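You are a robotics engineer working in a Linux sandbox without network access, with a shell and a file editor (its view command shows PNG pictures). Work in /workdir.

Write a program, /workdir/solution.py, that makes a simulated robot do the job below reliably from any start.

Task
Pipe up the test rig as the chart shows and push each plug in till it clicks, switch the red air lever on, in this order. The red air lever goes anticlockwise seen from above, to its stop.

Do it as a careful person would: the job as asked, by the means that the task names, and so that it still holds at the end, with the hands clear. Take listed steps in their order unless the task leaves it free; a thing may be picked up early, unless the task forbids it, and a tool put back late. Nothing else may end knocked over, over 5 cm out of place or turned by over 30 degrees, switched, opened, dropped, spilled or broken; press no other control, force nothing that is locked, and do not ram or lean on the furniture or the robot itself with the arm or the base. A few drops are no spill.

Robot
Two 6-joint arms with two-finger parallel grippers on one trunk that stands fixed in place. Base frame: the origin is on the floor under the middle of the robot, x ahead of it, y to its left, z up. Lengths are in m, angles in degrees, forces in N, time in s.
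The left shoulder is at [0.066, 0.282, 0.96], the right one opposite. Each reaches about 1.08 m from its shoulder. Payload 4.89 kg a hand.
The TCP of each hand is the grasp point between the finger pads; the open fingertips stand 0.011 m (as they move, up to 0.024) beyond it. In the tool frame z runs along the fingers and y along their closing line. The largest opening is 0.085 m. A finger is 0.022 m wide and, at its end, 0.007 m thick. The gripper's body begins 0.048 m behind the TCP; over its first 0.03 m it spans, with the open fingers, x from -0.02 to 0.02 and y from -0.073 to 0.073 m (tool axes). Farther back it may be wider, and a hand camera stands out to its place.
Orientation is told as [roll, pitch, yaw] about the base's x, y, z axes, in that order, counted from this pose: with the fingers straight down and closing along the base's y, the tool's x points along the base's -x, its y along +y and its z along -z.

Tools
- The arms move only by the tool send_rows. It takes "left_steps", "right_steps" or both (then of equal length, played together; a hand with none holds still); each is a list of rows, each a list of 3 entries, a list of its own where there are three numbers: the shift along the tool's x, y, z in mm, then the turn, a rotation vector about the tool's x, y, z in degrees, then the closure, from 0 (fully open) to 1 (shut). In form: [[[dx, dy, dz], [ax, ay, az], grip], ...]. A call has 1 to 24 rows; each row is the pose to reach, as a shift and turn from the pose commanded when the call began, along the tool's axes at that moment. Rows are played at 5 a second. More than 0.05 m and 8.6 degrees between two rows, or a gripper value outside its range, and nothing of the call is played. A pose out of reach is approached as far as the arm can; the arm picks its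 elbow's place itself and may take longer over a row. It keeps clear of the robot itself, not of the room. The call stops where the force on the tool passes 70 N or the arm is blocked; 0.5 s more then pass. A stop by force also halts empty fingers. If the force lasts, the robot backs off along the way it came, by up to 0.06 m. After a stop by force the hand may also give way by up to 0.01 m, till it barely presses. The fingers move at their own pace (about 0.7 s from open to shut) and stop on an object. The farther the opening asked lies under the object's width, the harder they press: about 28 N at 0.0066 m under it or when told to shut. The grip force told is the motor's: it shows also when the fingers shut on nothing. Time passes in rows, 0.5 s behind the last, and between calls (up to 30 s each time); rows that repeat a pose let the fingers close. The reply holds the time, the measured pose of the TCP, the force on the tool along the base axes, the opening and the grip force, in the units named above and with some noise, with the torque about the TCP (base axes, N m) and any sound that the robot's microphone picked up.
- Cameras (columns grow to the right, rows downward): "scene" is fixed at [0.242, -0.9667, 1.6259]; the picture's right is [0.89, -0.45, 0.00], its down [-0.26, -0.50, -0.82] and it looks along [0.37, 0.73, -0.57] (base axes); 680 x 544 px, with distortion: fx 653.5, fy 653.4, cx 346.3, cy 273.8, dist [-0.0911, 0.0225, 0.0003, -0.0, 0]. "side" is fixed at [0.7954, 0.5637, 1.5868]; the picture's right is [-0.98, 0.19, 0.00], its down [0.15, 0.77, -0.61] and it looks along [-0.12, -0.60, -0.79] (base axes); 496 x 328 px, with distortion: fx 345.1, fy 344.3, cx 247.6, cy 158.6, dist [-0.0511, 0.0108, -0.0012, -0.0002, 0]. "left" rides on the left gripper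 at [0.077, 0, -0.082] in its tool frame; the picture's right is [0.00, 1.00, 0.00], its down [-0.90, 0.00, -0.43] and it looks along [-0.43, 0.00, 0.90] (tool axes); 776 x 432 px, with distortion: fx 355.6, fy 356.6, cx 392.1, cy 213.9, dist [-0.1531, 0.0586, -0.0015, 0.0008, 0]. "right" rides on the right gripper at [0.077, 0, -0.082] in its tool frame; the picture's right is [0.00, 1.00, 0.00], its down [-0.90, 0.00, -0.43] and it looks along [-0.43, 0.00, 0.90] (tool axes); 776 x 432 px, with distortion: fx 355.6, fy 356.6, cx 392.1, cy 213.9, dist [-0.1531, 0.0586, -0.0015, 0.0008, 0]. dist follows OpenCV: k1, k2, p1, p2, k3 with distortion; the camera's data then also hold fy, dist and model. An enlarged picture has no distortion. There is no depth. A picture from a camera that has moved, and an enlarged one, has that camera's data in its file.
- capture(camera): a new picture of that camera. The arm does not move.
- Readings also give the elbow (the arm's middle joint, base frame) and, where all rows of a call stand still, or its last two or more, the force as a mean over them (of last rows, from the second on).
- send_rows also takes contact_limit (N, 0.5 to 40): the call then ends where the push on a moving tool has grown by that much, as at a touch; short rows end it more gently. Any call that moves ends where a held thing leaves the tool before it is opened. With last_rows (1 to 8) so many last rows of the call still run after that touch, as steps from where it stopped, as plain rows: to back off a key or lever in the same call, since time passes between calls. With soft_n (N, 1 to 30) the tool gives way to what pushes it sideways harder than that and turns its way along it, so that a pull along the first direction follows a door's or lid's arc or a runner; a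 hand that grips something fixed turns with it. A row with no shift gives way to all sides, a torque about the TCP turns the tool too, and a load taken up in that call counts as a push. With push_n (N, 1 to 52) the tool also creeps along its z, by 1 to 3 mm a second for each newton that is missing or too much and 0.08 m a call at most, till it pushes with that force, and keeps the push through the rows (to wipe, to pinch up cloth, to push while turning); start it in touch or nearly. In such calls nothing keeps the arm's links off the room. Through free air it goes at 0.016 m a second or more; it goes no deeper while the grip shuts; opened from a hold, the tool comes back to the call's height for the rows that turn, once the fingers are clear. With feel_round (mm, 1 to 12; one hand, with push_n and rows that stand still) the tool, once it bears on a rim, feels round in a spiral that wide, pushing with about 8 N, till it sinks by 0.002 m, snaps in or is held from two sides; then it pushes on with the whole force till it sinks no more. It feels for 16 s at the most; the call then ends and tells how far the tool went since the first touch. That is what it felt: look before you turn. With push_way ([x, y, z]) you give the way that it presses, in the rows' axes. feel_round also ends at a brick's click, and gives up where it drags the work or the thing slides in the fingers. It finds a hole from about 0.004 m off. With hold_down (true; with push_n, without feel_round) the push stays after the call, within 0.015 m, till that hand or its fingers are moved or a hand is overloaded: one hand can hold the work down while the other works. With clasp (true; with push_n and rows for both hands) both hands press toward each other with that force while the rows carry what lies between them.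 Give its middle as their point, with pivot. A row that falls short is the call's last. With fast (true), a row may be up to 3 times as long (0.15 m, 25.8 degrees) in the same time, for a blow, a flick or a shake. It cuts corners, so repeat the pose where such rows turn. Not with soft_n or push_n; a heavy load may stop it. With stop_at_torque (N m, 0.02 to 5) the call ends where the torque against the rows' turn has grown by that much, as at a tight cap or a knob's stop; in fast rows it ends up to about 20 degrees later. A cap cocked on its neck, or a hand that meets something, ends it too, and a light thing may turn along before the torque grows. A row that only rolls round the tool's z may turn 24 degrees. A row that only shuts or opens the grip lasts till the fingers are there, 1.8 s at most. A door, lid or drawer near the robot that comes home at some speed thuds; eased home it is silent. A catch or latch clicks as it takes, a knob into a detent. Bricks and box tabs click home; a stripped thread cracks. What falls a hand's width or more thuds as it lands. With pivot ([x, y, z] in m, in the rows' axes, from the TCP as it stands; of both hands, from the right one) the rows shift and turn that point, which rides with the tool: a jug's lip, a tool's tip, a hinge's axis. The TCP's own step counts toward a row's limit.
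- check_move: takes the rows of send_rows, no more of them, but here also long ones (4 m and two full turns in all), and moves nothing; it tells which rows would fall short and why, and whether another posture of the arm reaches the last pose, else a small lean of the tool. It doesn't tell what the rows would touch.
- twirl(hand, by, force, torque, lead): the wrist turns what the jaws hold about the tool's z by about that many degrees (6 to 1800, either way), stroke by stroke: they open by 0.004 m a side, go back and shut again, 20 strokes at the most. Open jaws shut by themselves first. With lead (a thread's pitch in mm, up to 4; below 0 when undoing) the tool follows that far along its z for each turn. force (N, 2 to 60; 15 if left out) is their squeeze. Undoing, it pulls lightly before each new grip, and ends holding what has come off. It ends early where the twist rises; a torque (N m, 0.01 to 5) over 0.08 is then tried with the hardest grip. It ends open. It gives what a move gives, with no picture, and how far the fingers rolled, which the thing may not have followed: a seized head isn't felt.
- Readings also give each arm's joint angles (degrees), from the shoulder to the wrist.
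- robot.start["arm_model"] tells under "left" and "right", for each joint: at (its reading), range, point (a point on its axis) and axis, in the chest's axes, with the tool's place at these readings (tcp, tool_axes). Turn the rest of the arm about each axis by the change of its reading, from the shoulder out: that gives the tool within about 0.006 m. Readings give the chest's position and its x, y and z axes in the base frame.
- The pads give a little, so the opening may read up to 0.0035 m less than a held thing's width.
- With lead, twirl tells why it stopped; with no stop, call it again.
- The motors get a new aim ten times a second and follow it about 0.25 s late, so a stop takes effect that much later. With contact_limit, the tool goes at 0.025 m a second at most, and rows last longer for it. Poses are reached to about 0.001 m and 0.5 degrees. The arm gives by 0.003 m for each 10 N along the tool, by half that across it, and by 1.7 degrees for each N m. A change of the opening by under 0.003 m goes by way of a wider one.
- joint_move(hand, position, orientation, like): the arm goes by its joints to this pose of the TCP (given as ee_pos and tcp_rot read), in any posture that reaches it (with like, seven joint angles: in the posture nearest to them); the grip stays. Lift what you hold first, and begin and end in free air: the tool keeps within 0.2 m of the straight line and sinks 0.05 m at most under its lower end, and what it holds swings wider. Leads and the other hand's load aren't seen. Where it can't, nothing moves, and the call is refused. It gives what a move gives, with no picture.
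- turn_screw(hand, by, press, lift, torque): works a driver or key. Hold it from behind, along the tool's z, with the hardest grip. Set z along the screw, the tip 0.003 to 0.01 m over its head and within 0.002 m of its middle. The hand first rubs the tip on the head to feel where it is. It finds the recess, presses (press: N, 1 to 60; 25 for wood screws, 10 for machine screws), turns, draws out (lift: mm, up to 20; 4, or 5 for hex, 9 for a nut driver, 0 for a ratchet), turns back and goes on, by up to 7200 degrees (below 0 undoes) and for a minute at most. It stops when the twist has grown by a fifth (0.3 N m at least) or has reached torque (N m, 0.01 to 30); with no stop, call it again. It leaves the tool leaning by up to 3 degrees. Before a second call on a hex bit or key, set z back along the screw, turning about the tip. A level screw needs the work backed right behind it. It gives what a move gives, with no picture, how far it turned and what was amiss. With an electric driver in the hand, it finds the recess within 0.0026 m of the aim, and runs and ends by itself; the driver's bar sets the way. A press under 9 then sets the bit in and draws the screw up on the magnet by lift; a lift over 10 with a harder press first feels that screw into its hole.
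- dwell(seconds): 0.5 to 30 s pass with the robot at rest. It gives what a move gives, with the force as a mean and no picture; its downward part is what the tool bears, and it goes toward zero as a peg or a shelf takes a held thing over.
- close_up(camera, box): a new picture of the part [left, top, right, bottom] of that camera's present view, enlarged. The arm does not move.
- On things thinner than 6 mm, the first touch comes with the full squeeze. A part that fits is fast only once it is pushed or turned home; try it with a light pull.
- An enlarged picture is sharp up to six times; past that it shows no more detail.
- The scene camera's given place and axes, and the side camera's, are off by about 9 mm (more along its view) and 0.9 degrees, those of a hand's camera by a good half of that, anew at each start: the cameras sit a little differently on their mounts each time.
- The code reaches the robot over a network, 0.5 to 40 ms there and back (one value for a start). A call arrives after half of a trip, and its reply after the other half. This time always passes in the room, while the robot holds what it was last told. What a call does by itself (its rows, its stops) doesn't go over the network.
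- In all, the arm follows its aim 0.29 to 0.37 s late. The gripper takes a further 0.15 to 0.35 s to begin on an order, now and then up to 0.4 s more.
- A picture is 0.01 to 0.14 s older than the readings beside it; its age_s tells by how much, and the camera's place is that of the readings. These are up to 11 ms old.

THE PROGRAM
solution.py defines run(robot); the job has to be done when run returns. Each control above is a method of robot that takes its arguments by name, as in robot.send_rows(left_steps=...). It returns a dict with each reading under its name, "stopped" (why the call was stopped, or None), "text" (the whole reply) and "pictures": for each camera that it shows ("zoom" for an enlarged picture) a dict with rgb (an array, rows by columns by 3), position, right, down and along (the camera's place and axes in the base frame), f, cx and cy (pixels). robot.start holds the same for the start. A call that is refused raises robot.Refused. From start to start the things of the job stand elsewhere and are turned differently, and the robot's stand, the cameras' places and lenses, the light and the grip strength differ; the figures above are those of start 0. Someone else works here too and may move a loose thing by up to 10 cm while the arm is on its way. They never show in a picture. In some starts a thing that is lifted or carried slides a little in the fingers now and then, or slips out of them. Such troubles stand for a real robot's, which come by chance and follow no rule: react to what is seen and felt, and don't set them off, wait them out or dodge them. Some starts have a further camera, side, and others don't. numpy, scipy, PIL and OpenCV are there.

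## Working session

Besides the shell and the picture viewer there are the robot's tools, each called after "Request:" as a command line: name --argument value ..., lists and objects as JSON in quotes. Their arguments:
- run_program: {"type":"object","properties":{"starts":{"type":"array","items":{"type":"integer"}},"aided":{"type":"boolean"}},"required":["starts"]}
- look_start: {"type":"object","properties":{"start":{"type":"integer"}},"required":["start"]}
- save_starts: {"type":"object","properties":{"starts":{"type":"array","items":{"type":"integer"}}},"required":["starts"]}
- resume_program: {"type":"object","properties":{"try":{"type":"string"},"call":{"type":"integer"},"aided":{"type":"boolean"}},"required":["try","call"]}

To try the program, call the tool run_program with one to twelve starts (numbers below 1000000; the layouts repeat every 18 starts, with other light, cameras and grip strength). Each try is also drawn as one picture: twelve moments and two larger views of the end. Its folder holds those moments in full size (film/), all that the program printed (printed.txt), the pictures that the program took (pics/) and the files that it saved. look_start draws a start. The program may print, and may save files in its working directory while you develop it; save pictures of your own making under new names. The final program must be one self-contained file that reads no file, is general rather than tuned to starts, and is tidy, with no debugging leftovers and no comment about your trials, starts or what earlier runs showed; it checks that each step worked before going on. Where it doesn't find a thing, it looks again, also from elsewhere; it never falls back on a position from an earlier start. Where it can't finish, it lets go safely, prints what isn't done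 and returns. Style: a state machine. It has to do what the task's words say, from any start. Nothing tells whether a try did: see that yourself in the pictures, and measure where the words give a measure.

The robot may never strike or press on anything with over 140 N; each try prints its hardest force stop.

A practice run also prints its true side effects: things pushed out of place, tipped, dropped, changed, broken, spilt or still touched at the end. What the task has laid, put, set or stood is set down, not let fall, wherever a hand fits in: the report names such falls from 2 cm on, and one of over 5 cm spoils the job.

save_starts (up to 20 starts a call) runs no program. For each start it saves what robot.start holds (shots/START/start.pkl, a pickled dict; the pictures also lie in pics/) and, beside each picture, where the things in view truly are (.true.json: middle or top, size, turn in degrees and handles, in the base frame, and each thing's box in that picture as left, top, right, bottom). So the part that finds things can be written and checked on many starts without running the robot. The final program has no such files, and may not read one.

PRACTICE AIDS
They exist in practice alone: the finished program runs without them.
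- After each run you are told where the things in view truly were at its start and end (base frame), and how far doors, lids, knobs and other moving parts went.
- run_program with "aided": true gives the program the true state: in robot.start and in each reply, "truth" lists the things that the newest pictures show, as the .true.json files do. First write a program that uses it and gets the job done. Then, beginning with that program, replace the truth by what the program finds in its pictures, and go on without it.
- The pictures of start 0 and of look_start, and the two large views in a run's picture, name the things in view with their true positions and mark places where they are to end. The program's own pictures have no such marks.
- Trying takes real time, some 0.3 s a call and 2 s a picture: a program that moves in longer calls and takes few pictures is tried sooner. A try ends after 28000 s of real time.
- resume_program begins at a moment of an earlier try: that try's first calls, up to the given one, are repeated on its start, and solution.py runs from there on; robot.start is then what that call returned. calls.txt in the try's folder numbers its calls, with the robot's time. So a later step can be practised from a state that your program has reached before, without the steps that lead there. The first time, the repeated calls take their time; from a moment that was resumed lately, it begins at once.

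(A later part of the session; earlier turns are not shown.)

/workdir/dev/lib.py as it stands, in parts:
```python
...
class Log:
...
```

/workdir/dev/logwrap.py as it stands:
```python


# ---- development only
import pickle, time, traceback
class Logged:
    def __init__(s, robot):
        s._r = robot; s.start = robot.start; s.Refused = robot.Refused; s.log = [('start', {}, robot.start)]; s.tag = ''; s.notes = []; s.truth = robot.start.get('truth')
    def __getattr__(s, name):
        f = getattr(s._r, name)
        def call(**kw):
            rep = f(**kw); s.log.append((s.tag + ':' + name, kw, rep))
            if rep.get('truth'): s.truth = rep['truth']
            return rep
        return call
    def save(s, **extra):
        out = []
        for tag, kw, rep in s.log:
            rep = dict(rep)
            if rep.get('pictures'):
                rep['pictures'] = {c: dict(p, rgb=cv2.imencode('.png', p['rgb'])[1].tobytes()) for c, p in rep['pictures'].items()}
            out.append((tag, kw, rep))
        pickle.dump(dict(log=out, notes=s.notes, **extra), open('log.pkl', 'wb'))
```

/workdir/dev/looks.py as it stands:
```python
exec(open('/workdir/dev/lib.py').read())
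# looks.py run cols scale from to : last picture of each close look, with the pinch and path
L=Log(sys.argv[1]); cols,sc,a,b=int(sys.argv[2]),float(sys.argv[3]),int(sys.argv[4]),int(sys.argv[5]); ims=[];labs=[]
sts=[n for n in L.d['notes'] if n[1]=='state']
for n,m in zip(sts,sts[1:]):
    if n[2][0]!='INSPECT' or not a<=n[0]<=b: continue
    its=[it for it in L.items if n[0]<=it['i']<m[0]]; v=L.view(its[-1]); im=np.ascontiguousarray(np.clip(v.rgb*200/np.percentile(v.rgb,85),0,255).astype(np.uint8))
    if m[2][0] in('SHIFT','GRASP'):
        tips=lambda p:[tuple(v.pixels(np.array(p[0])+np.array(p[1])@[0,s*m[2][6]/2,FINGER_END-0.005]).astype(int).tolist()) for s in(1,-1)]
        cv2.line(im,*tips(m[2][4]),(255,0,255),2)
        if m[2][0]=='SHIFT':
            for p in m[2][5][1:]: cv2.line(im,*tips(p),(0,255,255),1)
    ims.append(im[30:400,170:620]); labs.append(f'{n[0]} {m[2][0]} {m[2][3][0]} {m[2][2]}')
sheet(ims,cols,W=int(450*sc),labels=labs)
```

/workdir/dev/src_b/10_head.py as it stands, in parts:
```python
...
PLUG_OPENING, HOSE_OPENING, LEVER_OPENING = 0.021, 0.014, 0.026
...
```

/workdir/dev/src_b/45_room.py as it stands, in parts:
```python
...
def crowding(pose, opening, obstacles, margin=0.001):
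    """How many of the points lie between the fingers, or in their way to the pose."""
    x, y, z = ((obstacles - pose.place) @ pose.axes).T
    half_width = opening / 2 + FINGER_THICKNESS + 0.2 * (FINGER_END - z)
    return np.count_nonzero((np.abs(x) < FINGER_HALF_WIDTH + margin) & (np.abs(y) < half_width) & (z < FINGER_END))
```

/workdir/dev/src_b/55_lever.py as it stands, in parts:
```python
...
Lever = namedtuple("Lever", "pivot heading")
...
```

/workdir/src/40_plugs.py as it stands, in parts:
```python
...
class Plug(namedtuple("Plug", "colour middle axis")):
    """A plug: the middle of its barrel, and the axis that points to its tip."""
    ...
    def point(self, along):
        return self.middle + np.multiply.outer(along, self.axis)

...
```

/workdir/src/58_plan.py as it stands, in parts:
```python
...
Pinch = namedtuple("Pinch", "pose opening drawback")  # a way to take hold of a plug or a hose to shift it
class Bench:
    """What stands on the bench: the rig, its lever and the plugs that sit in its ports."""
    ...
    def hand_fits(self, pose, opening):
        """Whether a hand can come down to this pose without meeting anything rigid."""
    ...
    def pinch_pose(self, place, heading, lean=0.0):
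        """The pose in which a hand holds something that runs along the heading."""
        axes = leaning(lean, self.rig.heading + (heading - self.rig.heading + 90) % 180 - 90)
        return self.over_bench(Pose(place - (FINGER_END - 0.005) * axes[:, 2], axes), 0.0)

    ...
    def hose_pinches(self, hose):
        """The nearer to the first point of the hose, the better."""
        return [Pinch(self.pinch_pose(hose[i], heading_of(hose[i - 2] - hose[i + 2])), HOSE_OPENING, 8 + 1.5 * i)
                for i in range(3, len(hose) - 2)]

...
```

View /workdir/tmp/s.png

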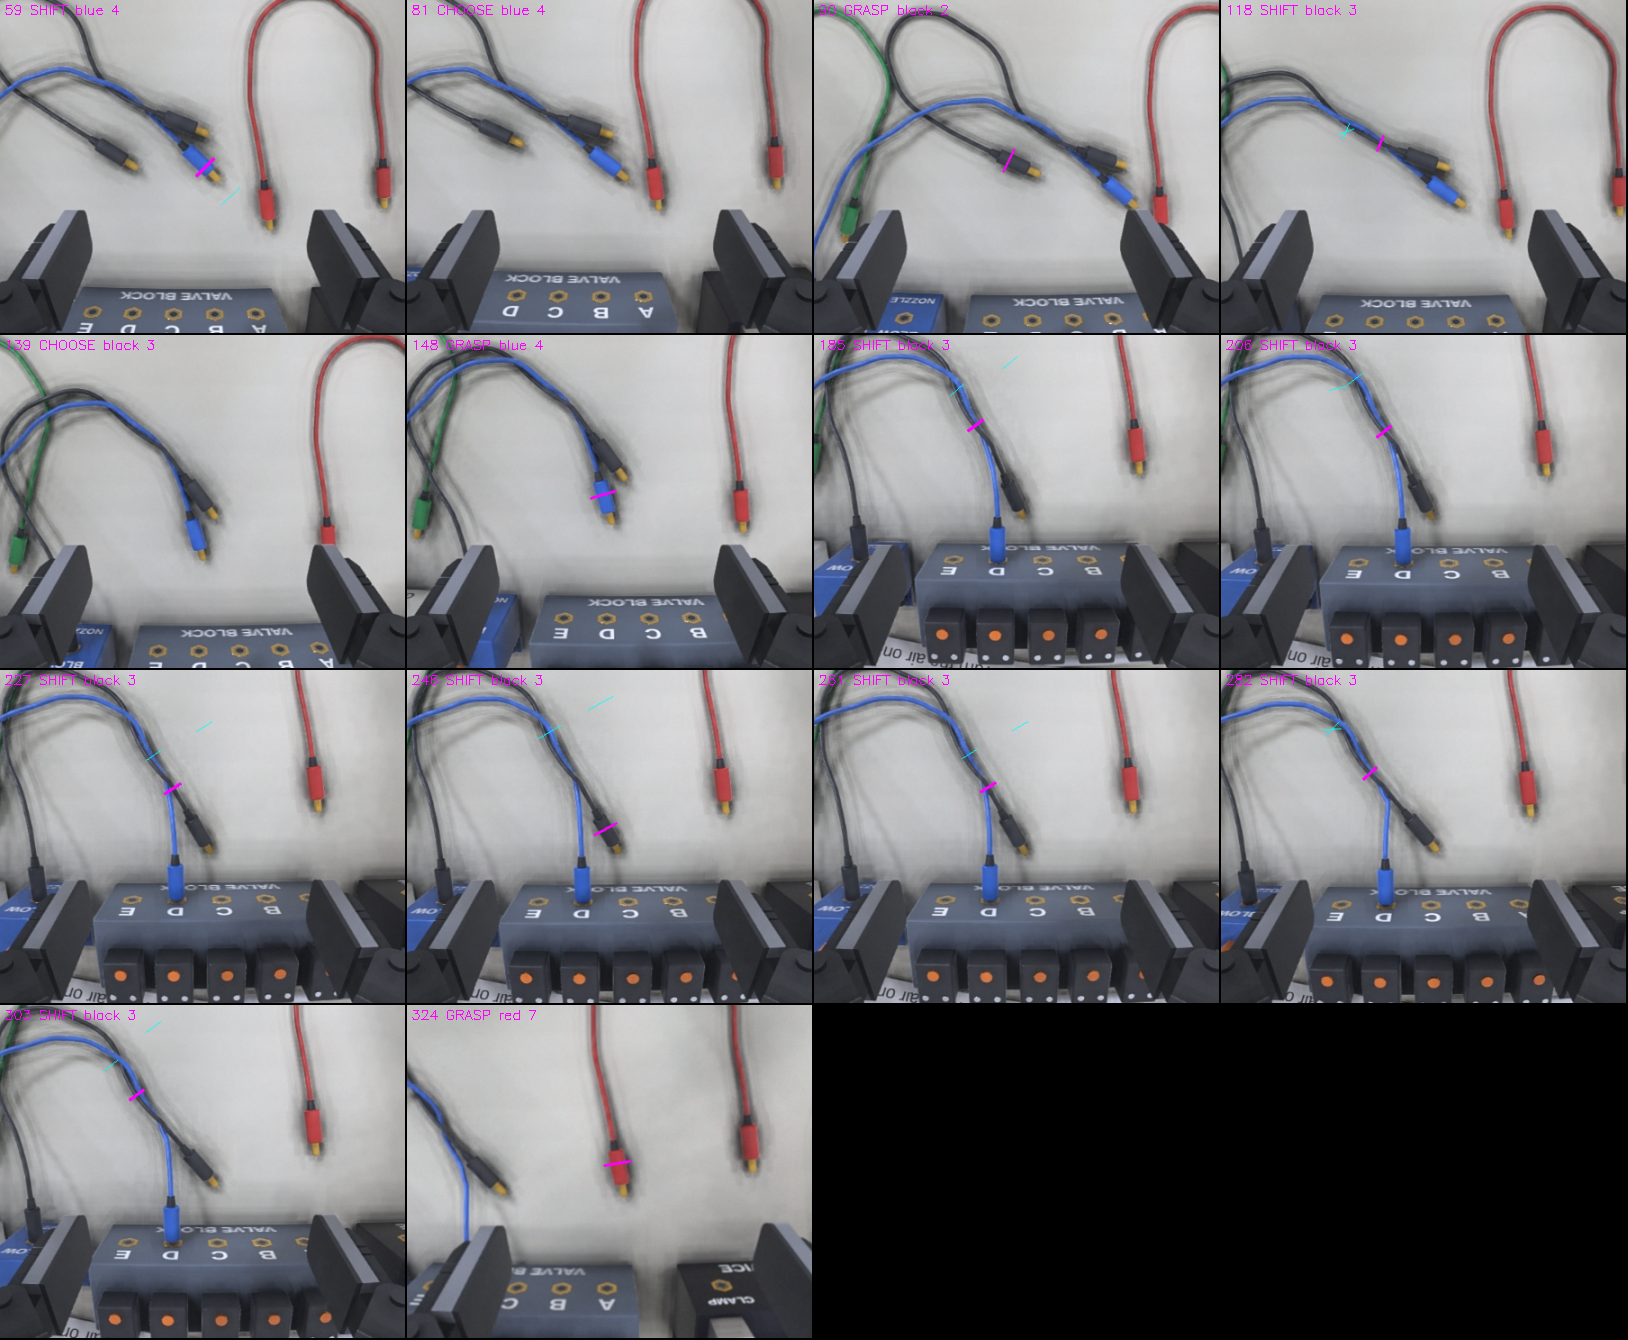

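```bash
cd /workdir; cat > tmp/p.py <<'E'
exec(open('/workdir/dev/lib.py').read())
L=Log('022_start128'); b=Bench(L.rig,Lever(*L.d['lever'][:2])); b.seated={1:'blue',4:'blue',2:'black'}
N=L.d['notes']; sts=[n for n in N if n[1]=='state']
for n,m in zip(sts,sts[1:]):
    if n[2][0]!='INSPECT' or not 180<=n[0]<=310: continue
    g=lambda k:[x[2] for x in N if x[1]==k and n[0]<=x[0]<=m[0]][-1]
    plug=Plug(m[2][3][0],*map(np.array,m[2][3][1:])); hose=np.array(g('trace_hose')); ob=np.array(g('obstacles_round'))
    cost=lambda p: '%4d'%(crowding(p.pose,p.opening+0.004,ob)+crowding(p.pose,p.opening,ob,margin=0.01)/4) if b.hand_fits(p.pose,p.opening) else '   -'
    print(n[0],round(plug.rise),'plug',' |'.join(''.join(cost(Pinch(b.pinch_pose(plug.point(a),plug.heading,l),PLUG_OPENING,0)) for l in (0,25)) for a in(0.018,0.01,0,-0.01,-0.018)),' hose',''.join(map(cost,b.hose_pinches(hose)[:14])))
E
python tmp/p.py;  python dev/looks.py 022_start128 4 0.9 555 750
```

```text
185 -20 plug    -   - |   -   - |   - 183 |   - 164 |   - 162  hose  174 167 138 108  77  51  43  69  88 131 150 164 208 217
206 -18 plug    -   - |   -   - |   - 159 |   - 168 |   - 166  hose  173 152 125  86  62  43  44  68  84 128 136 185 193 227
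227 -16 plug    -   - |   -   - |   -   - |   - 168 |   - 158  hose  166 128 102  73  50  39  61  75 117 131 166 174 218 218
246 -15 plug    -   - |   -   - |   - 140 |   - 153 |   - 154  hose  157 124  96  71  49  58  76  92 139 161 209 217 261 275
261 -11 plug    -   - |   -   - |   -   - |   - 162 |   - 157  hose  136  96  73  50  54  66 114 134 188 236 243 249 252 303
282 -8 plug    -   - |   -   - |   -   - |   - 164 |   - 175  hose  166 135 104  68  41  45  57  79 136 154 209 231 235 261
303 -10 plug    -   - |   -   - |   -   - |   - 154 |   - 166  hose  137 109  78  53  48  55  73 129 151 198 210 253 257 301
```

View /workdir/tmp/s.png

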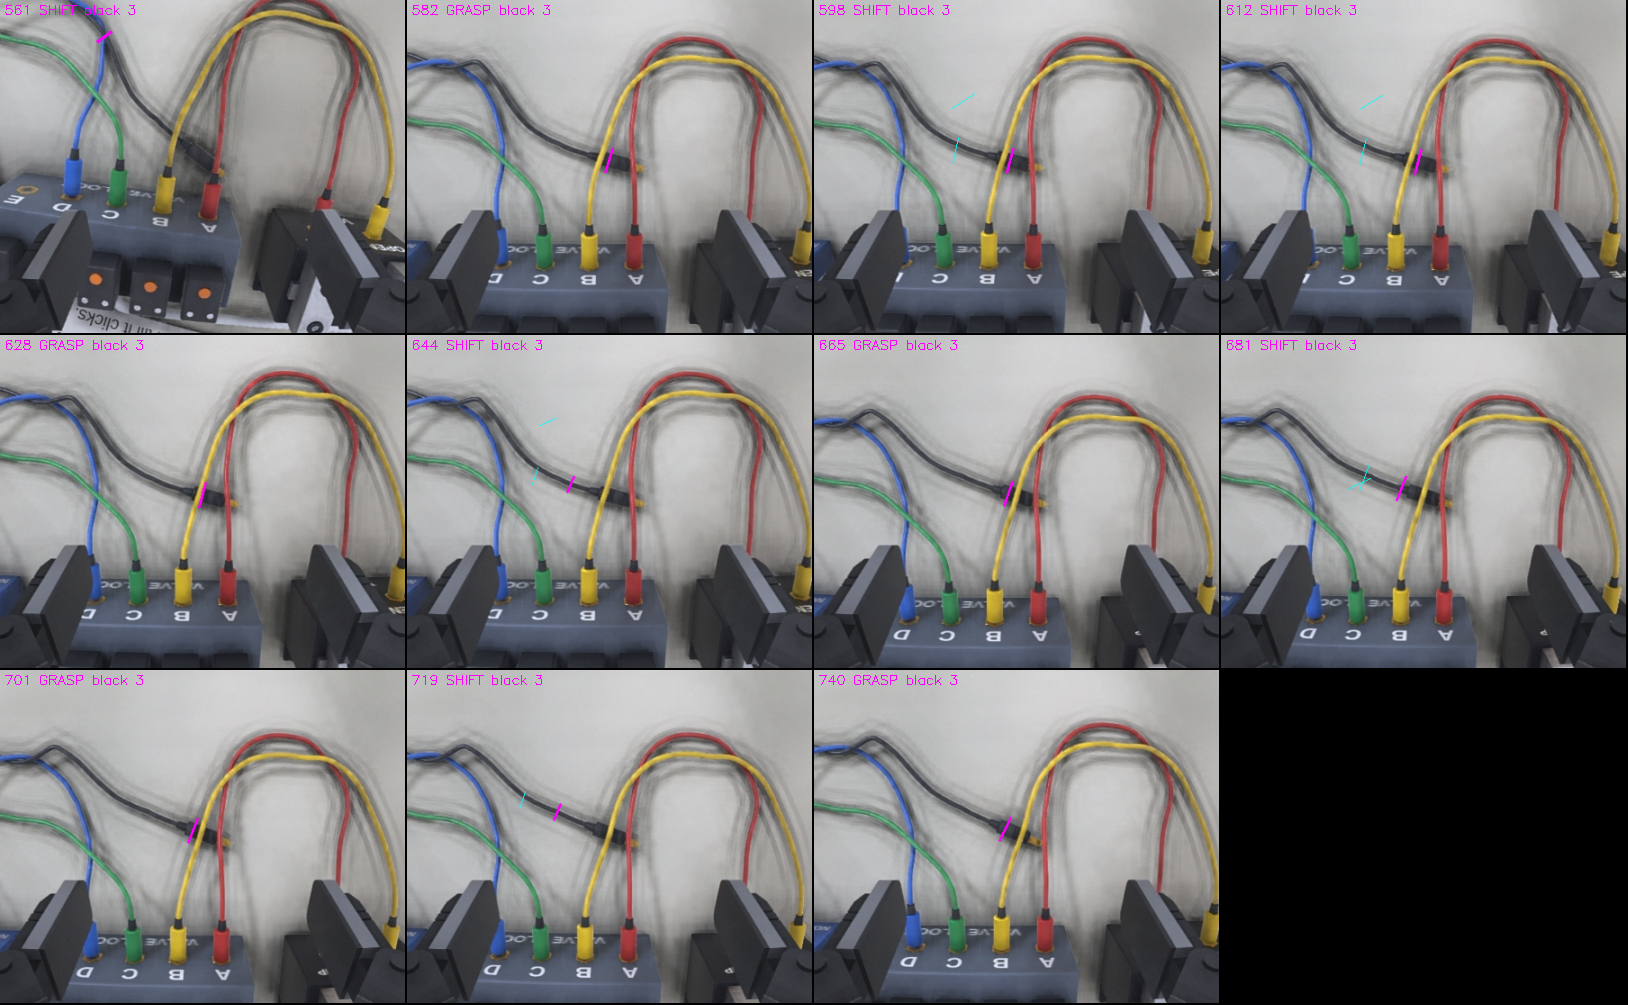

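```bash
cd /workdir && ls && ls dev src && wc -l src/*.py && cat dev/build.sh
```

```text
dev
pics
runs
shots
solution.py
src
start0
tmp
dev:
base.py
build.sh
calls.py
chartlib.py
costs.py
e1.py
e2.py
e3.py
e4.py
e5.py
ed.py
final_a.txt
final_b.txt
fitlib.py
held.py
heldlib.py
holds.py
inject.py
inject2.py
insp.py
lib.py
lint.py
logwrap.py
looks.py
mkresume.py
offline.py
pics.py
plans.py
plans2.py
pops.py
regress.py
resume.py
roomlib.py
sheet.py
shots.py
showcases.py
src_a
src_b
states.py
tail.py
track.py
vis1.py

src:
10_head.py
20_view.py
30_rig.py
40_plugs.py
45_room.py
50_chart.py
55_lever.py
58_plan.py
60_hands.py
70_job.py
  140 src/10_head.py
   91 src/20_view.py
  158 src/30_rig.py
  192 src/40_plugs.py
   48 src/45_room.py
  101 src/50_chart.py
   37 src/55_lever.py
  170 src/58_plan.py
  113 src/60_hands.py
  540 src/70_job.py
 1590 total
#!/bin/bash
# build.sh [final | extra files]
cd /workdir
if [ "$1" = final ]; then cat src/*.py > solution.py; else cat src/*.py dev/logwrap.py dev/tail.py "$@" > solution.py; fi
python -m pyflakes solution.py 2>/dev/null; python -c "import solution" && wc -l solution.py
```

```bash
cd /workdir && cat src/10_head.py src/20_view.py src/30_rig.py
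```

```text
"""Pipes up the pneumatic test rig as its chart shows, then turns the air lever to its stop.

The job is a state machine (see Job). Lengths are in metres and angles in degrees; places are in
the base frame unless a name says otherwise.
"""
import dataclasses
import enum
import functools
import itertools
from collections import Counter, defaultdict, namedtuple

import cv2
import numpy as np
from scipy import ndimage, optimize, special
from scipy.spatial.transform import Rotation

HANDS = ("left", "right")
SIDES = {"left": 1, "right": -1}
COLOURS = ("red", "yellow", "green", "blue", "black")
# The shares of red, green and blue in each hue, where the bench counts as grey.
HUES = {"red": (0.57, 0.21, 0.22), "yellow": (0.46, 0.385, 0.155),
        "green": (0.22, 0.47, 0.31), "blue": (0.18, 0.28, 0.54)}
UP = np.array([0.0, 0.0, 1.0])

# The plugs, measured along their axis from the middle of the barrel.
BARREL_RADIUS, BARREL_HALF = 0.0064, 0.014
TIP_RADIUS, TIP_END = 0.0028, 0.026
BOOT_RADIUS, BOOT_END = 0.0039, -0.022
HOSE_RADIUS, HOSE_LENGTH = 0.002, 0.345
CLICK_FORCE = 18.0  # in newtons; ample for a plug's latch

# The rig.
PORT_HEIGHT = 0.040  # of the ports over the bench
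RING_RADIUS = 0.0065  # of the brass ring round a port
RIG_HEIGHT = 0.125
BLOCK_MARGIN = 0.032  # how far a block reaches beyond its outer ports
HANDLE_LENGTH, HANDLE_OVERHANG = 0.062, 0.008  # of the lever's handle, on either side of its pivot
LEVER_FOOT_RADIUS = 0.026
LEVER_TRAVEL = 90.0

# The hands, in the tool frame.
OPENING = 0.085
FINGER_END, FINGER_HALF_WIDTH, FINGER_THICKNESS = 0.0244, 0.011, 0.007
CAMERA_PLACE = np.array([0.077, 0.0, -0.082])
CAMERA_AXIS = np.array([-0.432, 0.0, 0.902])
GIVE = 0.0003  # of an arm, for each newton that it pushes a plug with

# How a plug is taken and carried.
LEAN = 20.0  # of the fingers toward the plug's tip, which keeps the wrist off the rig
AHEAD, BELOW = 0.010, 0.0212  # the middle of a level plug, from the TCP
PLUG_OPENING, HOSE_OPENING, LEVER_OPENING = 0.021, 0.014, 0.026
CARRY_LIFT = 0.014  # over the ports
SAFE_HEIGHT = 0.17  # of a TCP that travels over the bench
# Where both hands look for loose plugs: depth, side and height by the rig, and lean.
OVERVIEWS = ((-0.17, 0.2, 0.31, 0), (-0.04, 0.17, 0.24, -15), (-0.26, 0.17, 0.3, -10), (-0.1, 0.36, 0.25, -5))

FAILED_FITS = (ValueError, IndexError, cv2.error)  # what a fit raises on pictures that show too little

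Pose = namedtuple("Pose", "place axes")


class Setback(Exception):
    """A step did not work; the job may try it again."""


# ---------------------------------------------------------------- geometry

def unit(vectors):
    vectors = np.asarray(vectors, float)
    return vectors / np.linalg.norm(vectors, axis=-1, keepdims=True)


def distance(a, b):
    return np.linalg.norm(np.subtract(a, b), axis=-1)


def count_near(place, others, reach):
    return sum(distance(place, other) < reach for other in others)


def direction(heading, rise=0.0):
    heading, rise = np.radians([heading, rise])
    return np.array([np.cos(heading) * np.cos(rise), np.sin(heading) * np.cos(rise), np.sin(rise)])


def heading_of(vector):
    return float(np.degrees(np.arctan2(vector[1], vector[0])))


def wrapped(angle):
    return (angle + 180.0) % 360.0 - 180.0


def tool_axes(roll, pitch, yaw):
    turn = Rotation.from_euler("xyz", [roll, pitch, yaw], degrees=True)
    return turn.as_matrix() @ np.diag([-1.0, 1.0, -1.0])


def leaning(lean, heading):
    """Axes of a tool whose fingers point down and, by the lean, toward the heading."""
    return tool_axes(0.0, -lean, heading)


def shifted(pose, shift):
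    return Pose(pose.place + shift, pose.axes)


def withdrawn(pose, length):
    return shifted(pose, -length * pose.axes[:, 2])


def spin(angle):
    """The matrix of an anticlockwise turn, seen from above."""
    return Rotation.from_rotvec(angle * UP, degrees=True).as_matrix()


def looking_at(target, range_, lean, heading):
    """The tool pose that has the target in the middle of the hand's picture."""
    axes = leaning(lean, heading)
    return Pose(target - axes @ (CAMERA_PLACE + range_ * CAMERA_AXIS), axes)


def plane_grid(middle, across, down, half_width, half_height, step):
    """Points on a plane, laid out like the pixels of a picture."""
    columns = np.arange(-round(half_width / step), round(half_width / step) + 1) * step
    rows = np.arange(-round(half_height / step), round(half_height / step) + 1) * step
    return middle + columns[None, :, None] * across + rows[:, None, None] * down


def nearest_to_rays(origins, rays):
    """The point nearest to all rays, and its largest distance from one of them."""
    across = np.eye(3) - rays[:, :, None] * rays[:, None, :]
    point = np.linalg.lstsq(across.sum(0), np.einsum("nij,nj->i", across, origins), rcond=None)[0]
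    return point, np.linalg.norm(np.cross(point - origins, rays), axis=1).max()


def ramp(values, low, high):
    return np.clip((values - low) / (high - low), 0.0, 1.0)


# ---------------------------------------------------------------- pictures

class View:
    """A picture of a hand camera, with the geometry that links its pixels to the room."""

    def __init__(self, picture, hand, tool, opening, mount, white):
        self.rgb = (picture["rgb"] / white).astype(np.float32)
        self.hand, self.tool, self.opening = hand, tool, opening
        self.lens = np.array([[picture["f"], 0.0, picture["cx"]],
                              [0.0, picture.get("fy", picture["f"]), picture["cy"]],
                              [0.0, 0.0, 1.0]])
        self.distortion = np.array(picture.get("dist", np.zeros(5)), float)
        told_axes = np.array([picture["right"], picture["down"], picture["along"]]).T
        self.told = Pose(np.array(picture["position"]), Rotation.from_matrix(told_axes).as_matrix())
        self.remount(mount)
        self.clear = np.ones(self.rgb.shape[:2], np.float32)  # 0 where a known thing is in the way
        self.dark = np.zeros_like(self.clear)  # 1 where the background may be as dark as a black plug
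        self.leave_out(tool.place + corners @ tool.axes.T for corners in finger_hulls(opening))

    def remount(self, mount):
        """Corrects the camera's told pose by a shift and a turn in its own axes."""
        self.place = self.told.place + self.told.axes @ mount[:3]
        self.axes = self.told.axes @ Rotation.from_rotvec(mount[3:]).as_matrix()

    def pixels(self, points):
        local = (np.asarray(points) - self.place) @ self.axes
        depth = np.maximum(local[..., 2], 1e-3)
        x, y = np.clip(local[..., 0] / depth, -3, 3), np.clip(local[..., 1] / depth, -3, 3)
        k1, k2, p1, p2, k3 = self.distortion
        r2 = x * x + y * y
        gain = 1 + r2 * (k1 + r2 * (k2 + r2 * k3))
        column = x * gain + 2 * p1 * x * y + p2 * (r2 + 2 * x * x)
        row = y * gain + 2 * p2 * x * y + p1 * (r2 + 2 * y * y)
        return np.stack([column, row], -1) * self.lens.diagonal()[:2] + self.lens[:2, 2]

    def rays(self, pixels):
        flat = cv2.undistortPointsIter(np.array(pixels, float).reshape(-1, 1, 2), self.lens,
                                       self.distortion, None, None, (3, 30, 1e-9))[:, 0]
        return unit(np.c_[flat, np.ones(len(flat))] @ self.axes.T)

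    def sample(self, image, points, outside=0.0):
        """The values of an image of this view where the points appear."""
        shape, count = np.shape(points)[:-1], np.size(points) // 3
        pixels = self.pixels(points).astype(np.float32).reshape(-1, 2)
        table = np.pad(pixels, ((0, 256 - count % 256), (0, 0))).reshape(-1, 256, 2)
        values = cv2.remap(image, table, None, cv2.INTER_LINEAR, borderValue=(outside,) * 3)
        return values.reshape(-1, *image.shape[2:])[:count].reshape(shape + image.shape[2:])

    def outline(self, corners):
        return cv2.convexHull(self.pixels(corners).round().astype(np.int32))

    def leave_out(self, bodies):
        """Marks the parts of the picture that convex bodies, given by their corners, cover."""
        for corners in bodies:
            cv2.fillConvexPoly(self.clear, self.outline(corners), 0.0)
        return self

    def with_dark(self, corners):
        """Marks the part of the picture in which a dark convex body is the background."""
        cv2.fillConvexPoly(self.dark, self.outline(corners), 1.0)
        return self

    def masks(self):
        """For each colour, how surely each pixel has it, from 0 to 1."""
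        tint = (self.rgb + 2) / (self.rgb + 2).sum(2, keepdims=True) - 1 / 3
        strength = np.linalg.norm(tint, axis=2) + 1e-6
        masks = {}
        for colour, hue in HUES.items():
            hue = np.float32(hue) - 1 / 3
            part = tint @ hue / np.linalg.norm(hue)
            masks[colour] = ramp(part / np.linalg.norm(hue), 0.25, 0.65) * ramp(part / strength, 0.86, 0.93)
        light = self.rgb.max(2)
        usual = np.percentile(light[self.clear > 0], 70)
        lit = self.clear * (light > 0.5 * usual) * (strength < 0.05) + np.float32(0.01)
        window = (round(self.lens[0, 0] / 8),) * 2
        background = cv2.blur(lit * np.where(lit > 0.5, light, usual), window) / cv2.blur(lit, window)
        coolness = 3 * (tint[..., 2] - tint[..., 0])  # a shadow keeps the bench's warm tint, a black thing does not
        masks["black"] = ramp(self.rgb[..., 0] / background - coolness, 0.62, 0.36) * ramp(strength, 0.11, 0.07)
        return {colour: mask * self.clear for colour, mask in masks.items()}


def finger_hulls(opening):
    """The corners of convex bodies that enclose the fingers and their links, in the tool frame."""
    half, end = opening / 2, FINGER_END - 0.0134 * (opening / OPENING) ** 3
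    pad = [(half + y, end - z) for y, z in ((0, 0), (0.008, 0), (0.014, 0.008), (0.024, 0.04), (0, 0.04))]
    link = [(half, end - 0.04), (half + 0.024, end - 0.034), (0.075, -0.06), (0.01, -0.06)]
    return [np.array([(x, side * y, z) for y, z in profile for x in (-half_width, half_width)])
            for profile, half_width in ((pad, FINGER_HALF_WIDTH), (link, 0.02)) for side in (1, -1)]


# ---------------------------------------------------------------- the ports

def ring_scores(view, grid, step):
    """How much the picture looks like a port's brass ring round each point of an upright grid."""
    reach = round(1.6 * RING_RADIUS / step)
    offsets = np.arange(-reach, reach + 1) * step
    radii = np.hypot(offsets[None], offsets[:, None])
    ring = np.exp(-((radii - RING_RADIUS) / 0.0018) ** 2).astype(np.float32)
    brass = view.sample(view.rgb[..., 0] - view.rgb[..., 2], grid)
    likeness = cv2.matchTemplate(brass, ring, cv2.TM_CCOEFF_NORMED)
    contrast = cv2.matchTemplate(brass, ring, cv2.TM_CCOEFF) / (ring.var() * ring.size)
    return np.pad(likeness * (contrast > 12), reach)


def spot_rings(view):
    """The rings in a picture, each as a point whose range is guessed from its size."""
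    step, found = 0.001, []
    for ahead in 0.15 * 1.15 ** np.arange(7):
        grid = plane_grid(view.place + ahead * np.array([1.0, 0.0, -1.1]), direction(90), UP,
                          2.0 * ahead, 0.9 * ahead, step)
        scores = ring_scores(view, grid, step)
        peaks = (scores > 0.6) & (scores == ndimage.maximum_filter(scores, 15))
        found += zip(scores[peaks], grid[peaks])
    rings = []
    for _, point in sorted(found, key=lambda pair: -pair[0]):
        if all(distance(unit(point - view.place), unit(ring - view.place)) > 0.03 for ring in rings):
            rings.append(point)
    return rings


def pin_ring(view, guess, along, reach):
    """The exact pixel of a ring that lies within reach of a guessed place, or None."""
    step, half = 0.0004, 1.6 * RING_RADIUS + reach
    grid = plane_grid(guess, along, UP, half, half, step)
    scores = ring_scores(view, grid, step)
    row, column = np.unravel_index(scores.argmax(), scores.shape)
    near = scores[row - 1:row + 2, column - 1:column + 2]
    if scores.max() < 0.7 or near.min() <= 0:
        return None
    sideways, upward = ((a - c) / (2 * (a - 2 * b + c)) for a, b, c in (near[1], near[:, 1]))
    return view.pixels(grid[row, column] + step * (sideways * along + upward * UP))


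def rings_in_pair(first, second):
    """The places of the rings that two pictures from different heights both show."""
    places, origins = [], np.array([first.place, second.place])
    for guesses in itertools.product(spot_rings(first), spot_rings(second)):
        point, miss = nearest_to_rays(origins, unit(guesses - origins))
        ratios = distance(point, origins) / distance(guesses, origins)
        if miss < 0.002 and np.abs(ratios - 1).max() < 0.25:
            places.append(point)
    return places


def longest_row(points, tolerance):
    """The largest part of the points that lies on one level line, from right to left."""
    best = np.empty((0, 3))
    points = np.reshape(points, (-1, 3))
    for a, b in itertools.combinations(points, 2):
        if distance(a, b) > 0.05:
            on_line = np.linalg.norm(np.cross(points - a, unit((b - a) * [1, 1, 0])), axis=1) < tolerance
            best = max(best, points[on_line], key=len)
    return best[np.argsort(best[:, 1])]


def merged(points, tolerance):
    """The points, with those that lie close together replaced by their mean."""
    groups = []
    for point in points:
        group = next((g for g in groups if distance(g[0], point) < tolerance), None)
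        if group is None:
            groups.append([point])
        else:
            group.append(point)
    return np.array([np.mean(group, 0) for group in groups])


def adjust(views, ports, mounts, reach):
    """Fits the ports' places and the cameras' mounts to the rings in the pictures.

    Returns the ports that at least three pictures show, the mounts and the misfit in pixels.
    """
    if len(ports) < 3:
        raise Setback("too few ports are in sight")
    along = unit((ports[-1] - ports[0]) * [1, 1, 0])
    sightings = []
    for view in views:
        view.remount(mounts[view.hand])
        pins = {i: pin_ring(view, port, along, reach) for i, port in enumerate(ports)}
        seen = [i for i, pin in pins.items() if pin is not None]
        sightings.append((view, seen, np.reshape([pins[i] for i in seen], (-1, 2))))

    def unpack(values):
        return dict(zip(HANDS, values[:12].reshape(2, 6))), values[12:].reshape(-1, 3)

    def errors(values):
        new_mounts, new_ports = unpack(values)
        parts = []
        for view, seen, pins in sightings:
            view.remount(new_mounts[view.hand])
            parts.append((view.pixels(new_ports[seen]) - pins).ravel())
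        parts.append((new_ports[:, 2] - new_ports[:, 2].mean()) / 0.0005)
        parts.append(values[:12] / np.tile([0.03] * 3 + [0.05] * 3, 2))
        return np.concatenate(parts)

    start = np.concatenate([mounts[hand] for hand in HANDS] + [ports.ravel()])
    fit = optimize.least_squares(errors, start, loss="soft_l1", f_scale=0.3, x_scale=0.001)
    misfit = np.abs(errors(fit.x)).mean()
    mounts, ports = unpack(fit.x)
    times_seen = Counter(i for _, seen, _ in sightings for i in seen)
    return ports[[times_seen[i] >= 3 for i in range(len(ports))]], mounts, misfit


class Rig:
    """The row of ports, and the frame that it gives to the bench."""

    def __init__(self, ports):
        self.ports = ports
        self.middle = (ports[0] + ports[-1]) / 2
        line = np.linalg.svd((ports - ports.mean(0)) * [1, 1, 0])[2][0]
        self.along = line * np.sign(line[1])
        self.inward = np.cross(self.along, UP)
        self.heading = heading_of(self.inward)
        self.bench = ports[:, 2].mean() - PORT_HEIGHT
        self.origin = np.array([*self.middle[:2], self.bench])
        self.half_length = distance(ports[0], ports[-1]) / 2

    def point(self, depth, side, height):
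        """The place so far behind the ports' faces, left of their middle and over the bench."""
        return self.origin + depth * self.inward + side * self.along + height * UP

    def local(self, points):
        """Depth, side and height of the points."""
        return np.moveaxis((points - self.origin) @ np.array([self.inward, self.along, UP]).T, -1, 0)


def calibrate(views, rows):
    """The rig and the cameras' mounts, from each hand's pictures and its rough row of ports."""
    mounts, ports = {hand: np.zeros(6) for hand in HANDS}, []
    for hand, row in rows.items():
        for reach in (0.014, 0.004):
            row, fit, _ = adjust(views[hand], row, mounts, reach)
            mounts[hand] = fit[hand]
        ports += list(row)
    ports = longest_row(merged(ports, 0.01), 0.005)
    ports, mounts, misfit = adjust(views["left"] + views["right"], ports, mounts, 0.004)
    if len(ports) != 2 * len(COLOURS) or misfit > 0.5:
        raise Setback("the pictures do not agree on two ports for each hose")
    return Rig(ports), mounts


def bench_white(views, rig):
    """The tint that the bench has in these pictures."""
    grid = plane_grid(rig.point(-0.08, 0, 0), rig.along, rig.inward, rig.half_length, 0.05, 0.005)
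    colours = np.vstack([view.sample(view.rgb, grid)[view.sample(view.clear, grid) > 0.99] for view in views])
    return np.median((colours + 1) / (colours + 1).mean(1, keepdims=True), axis=0)
```

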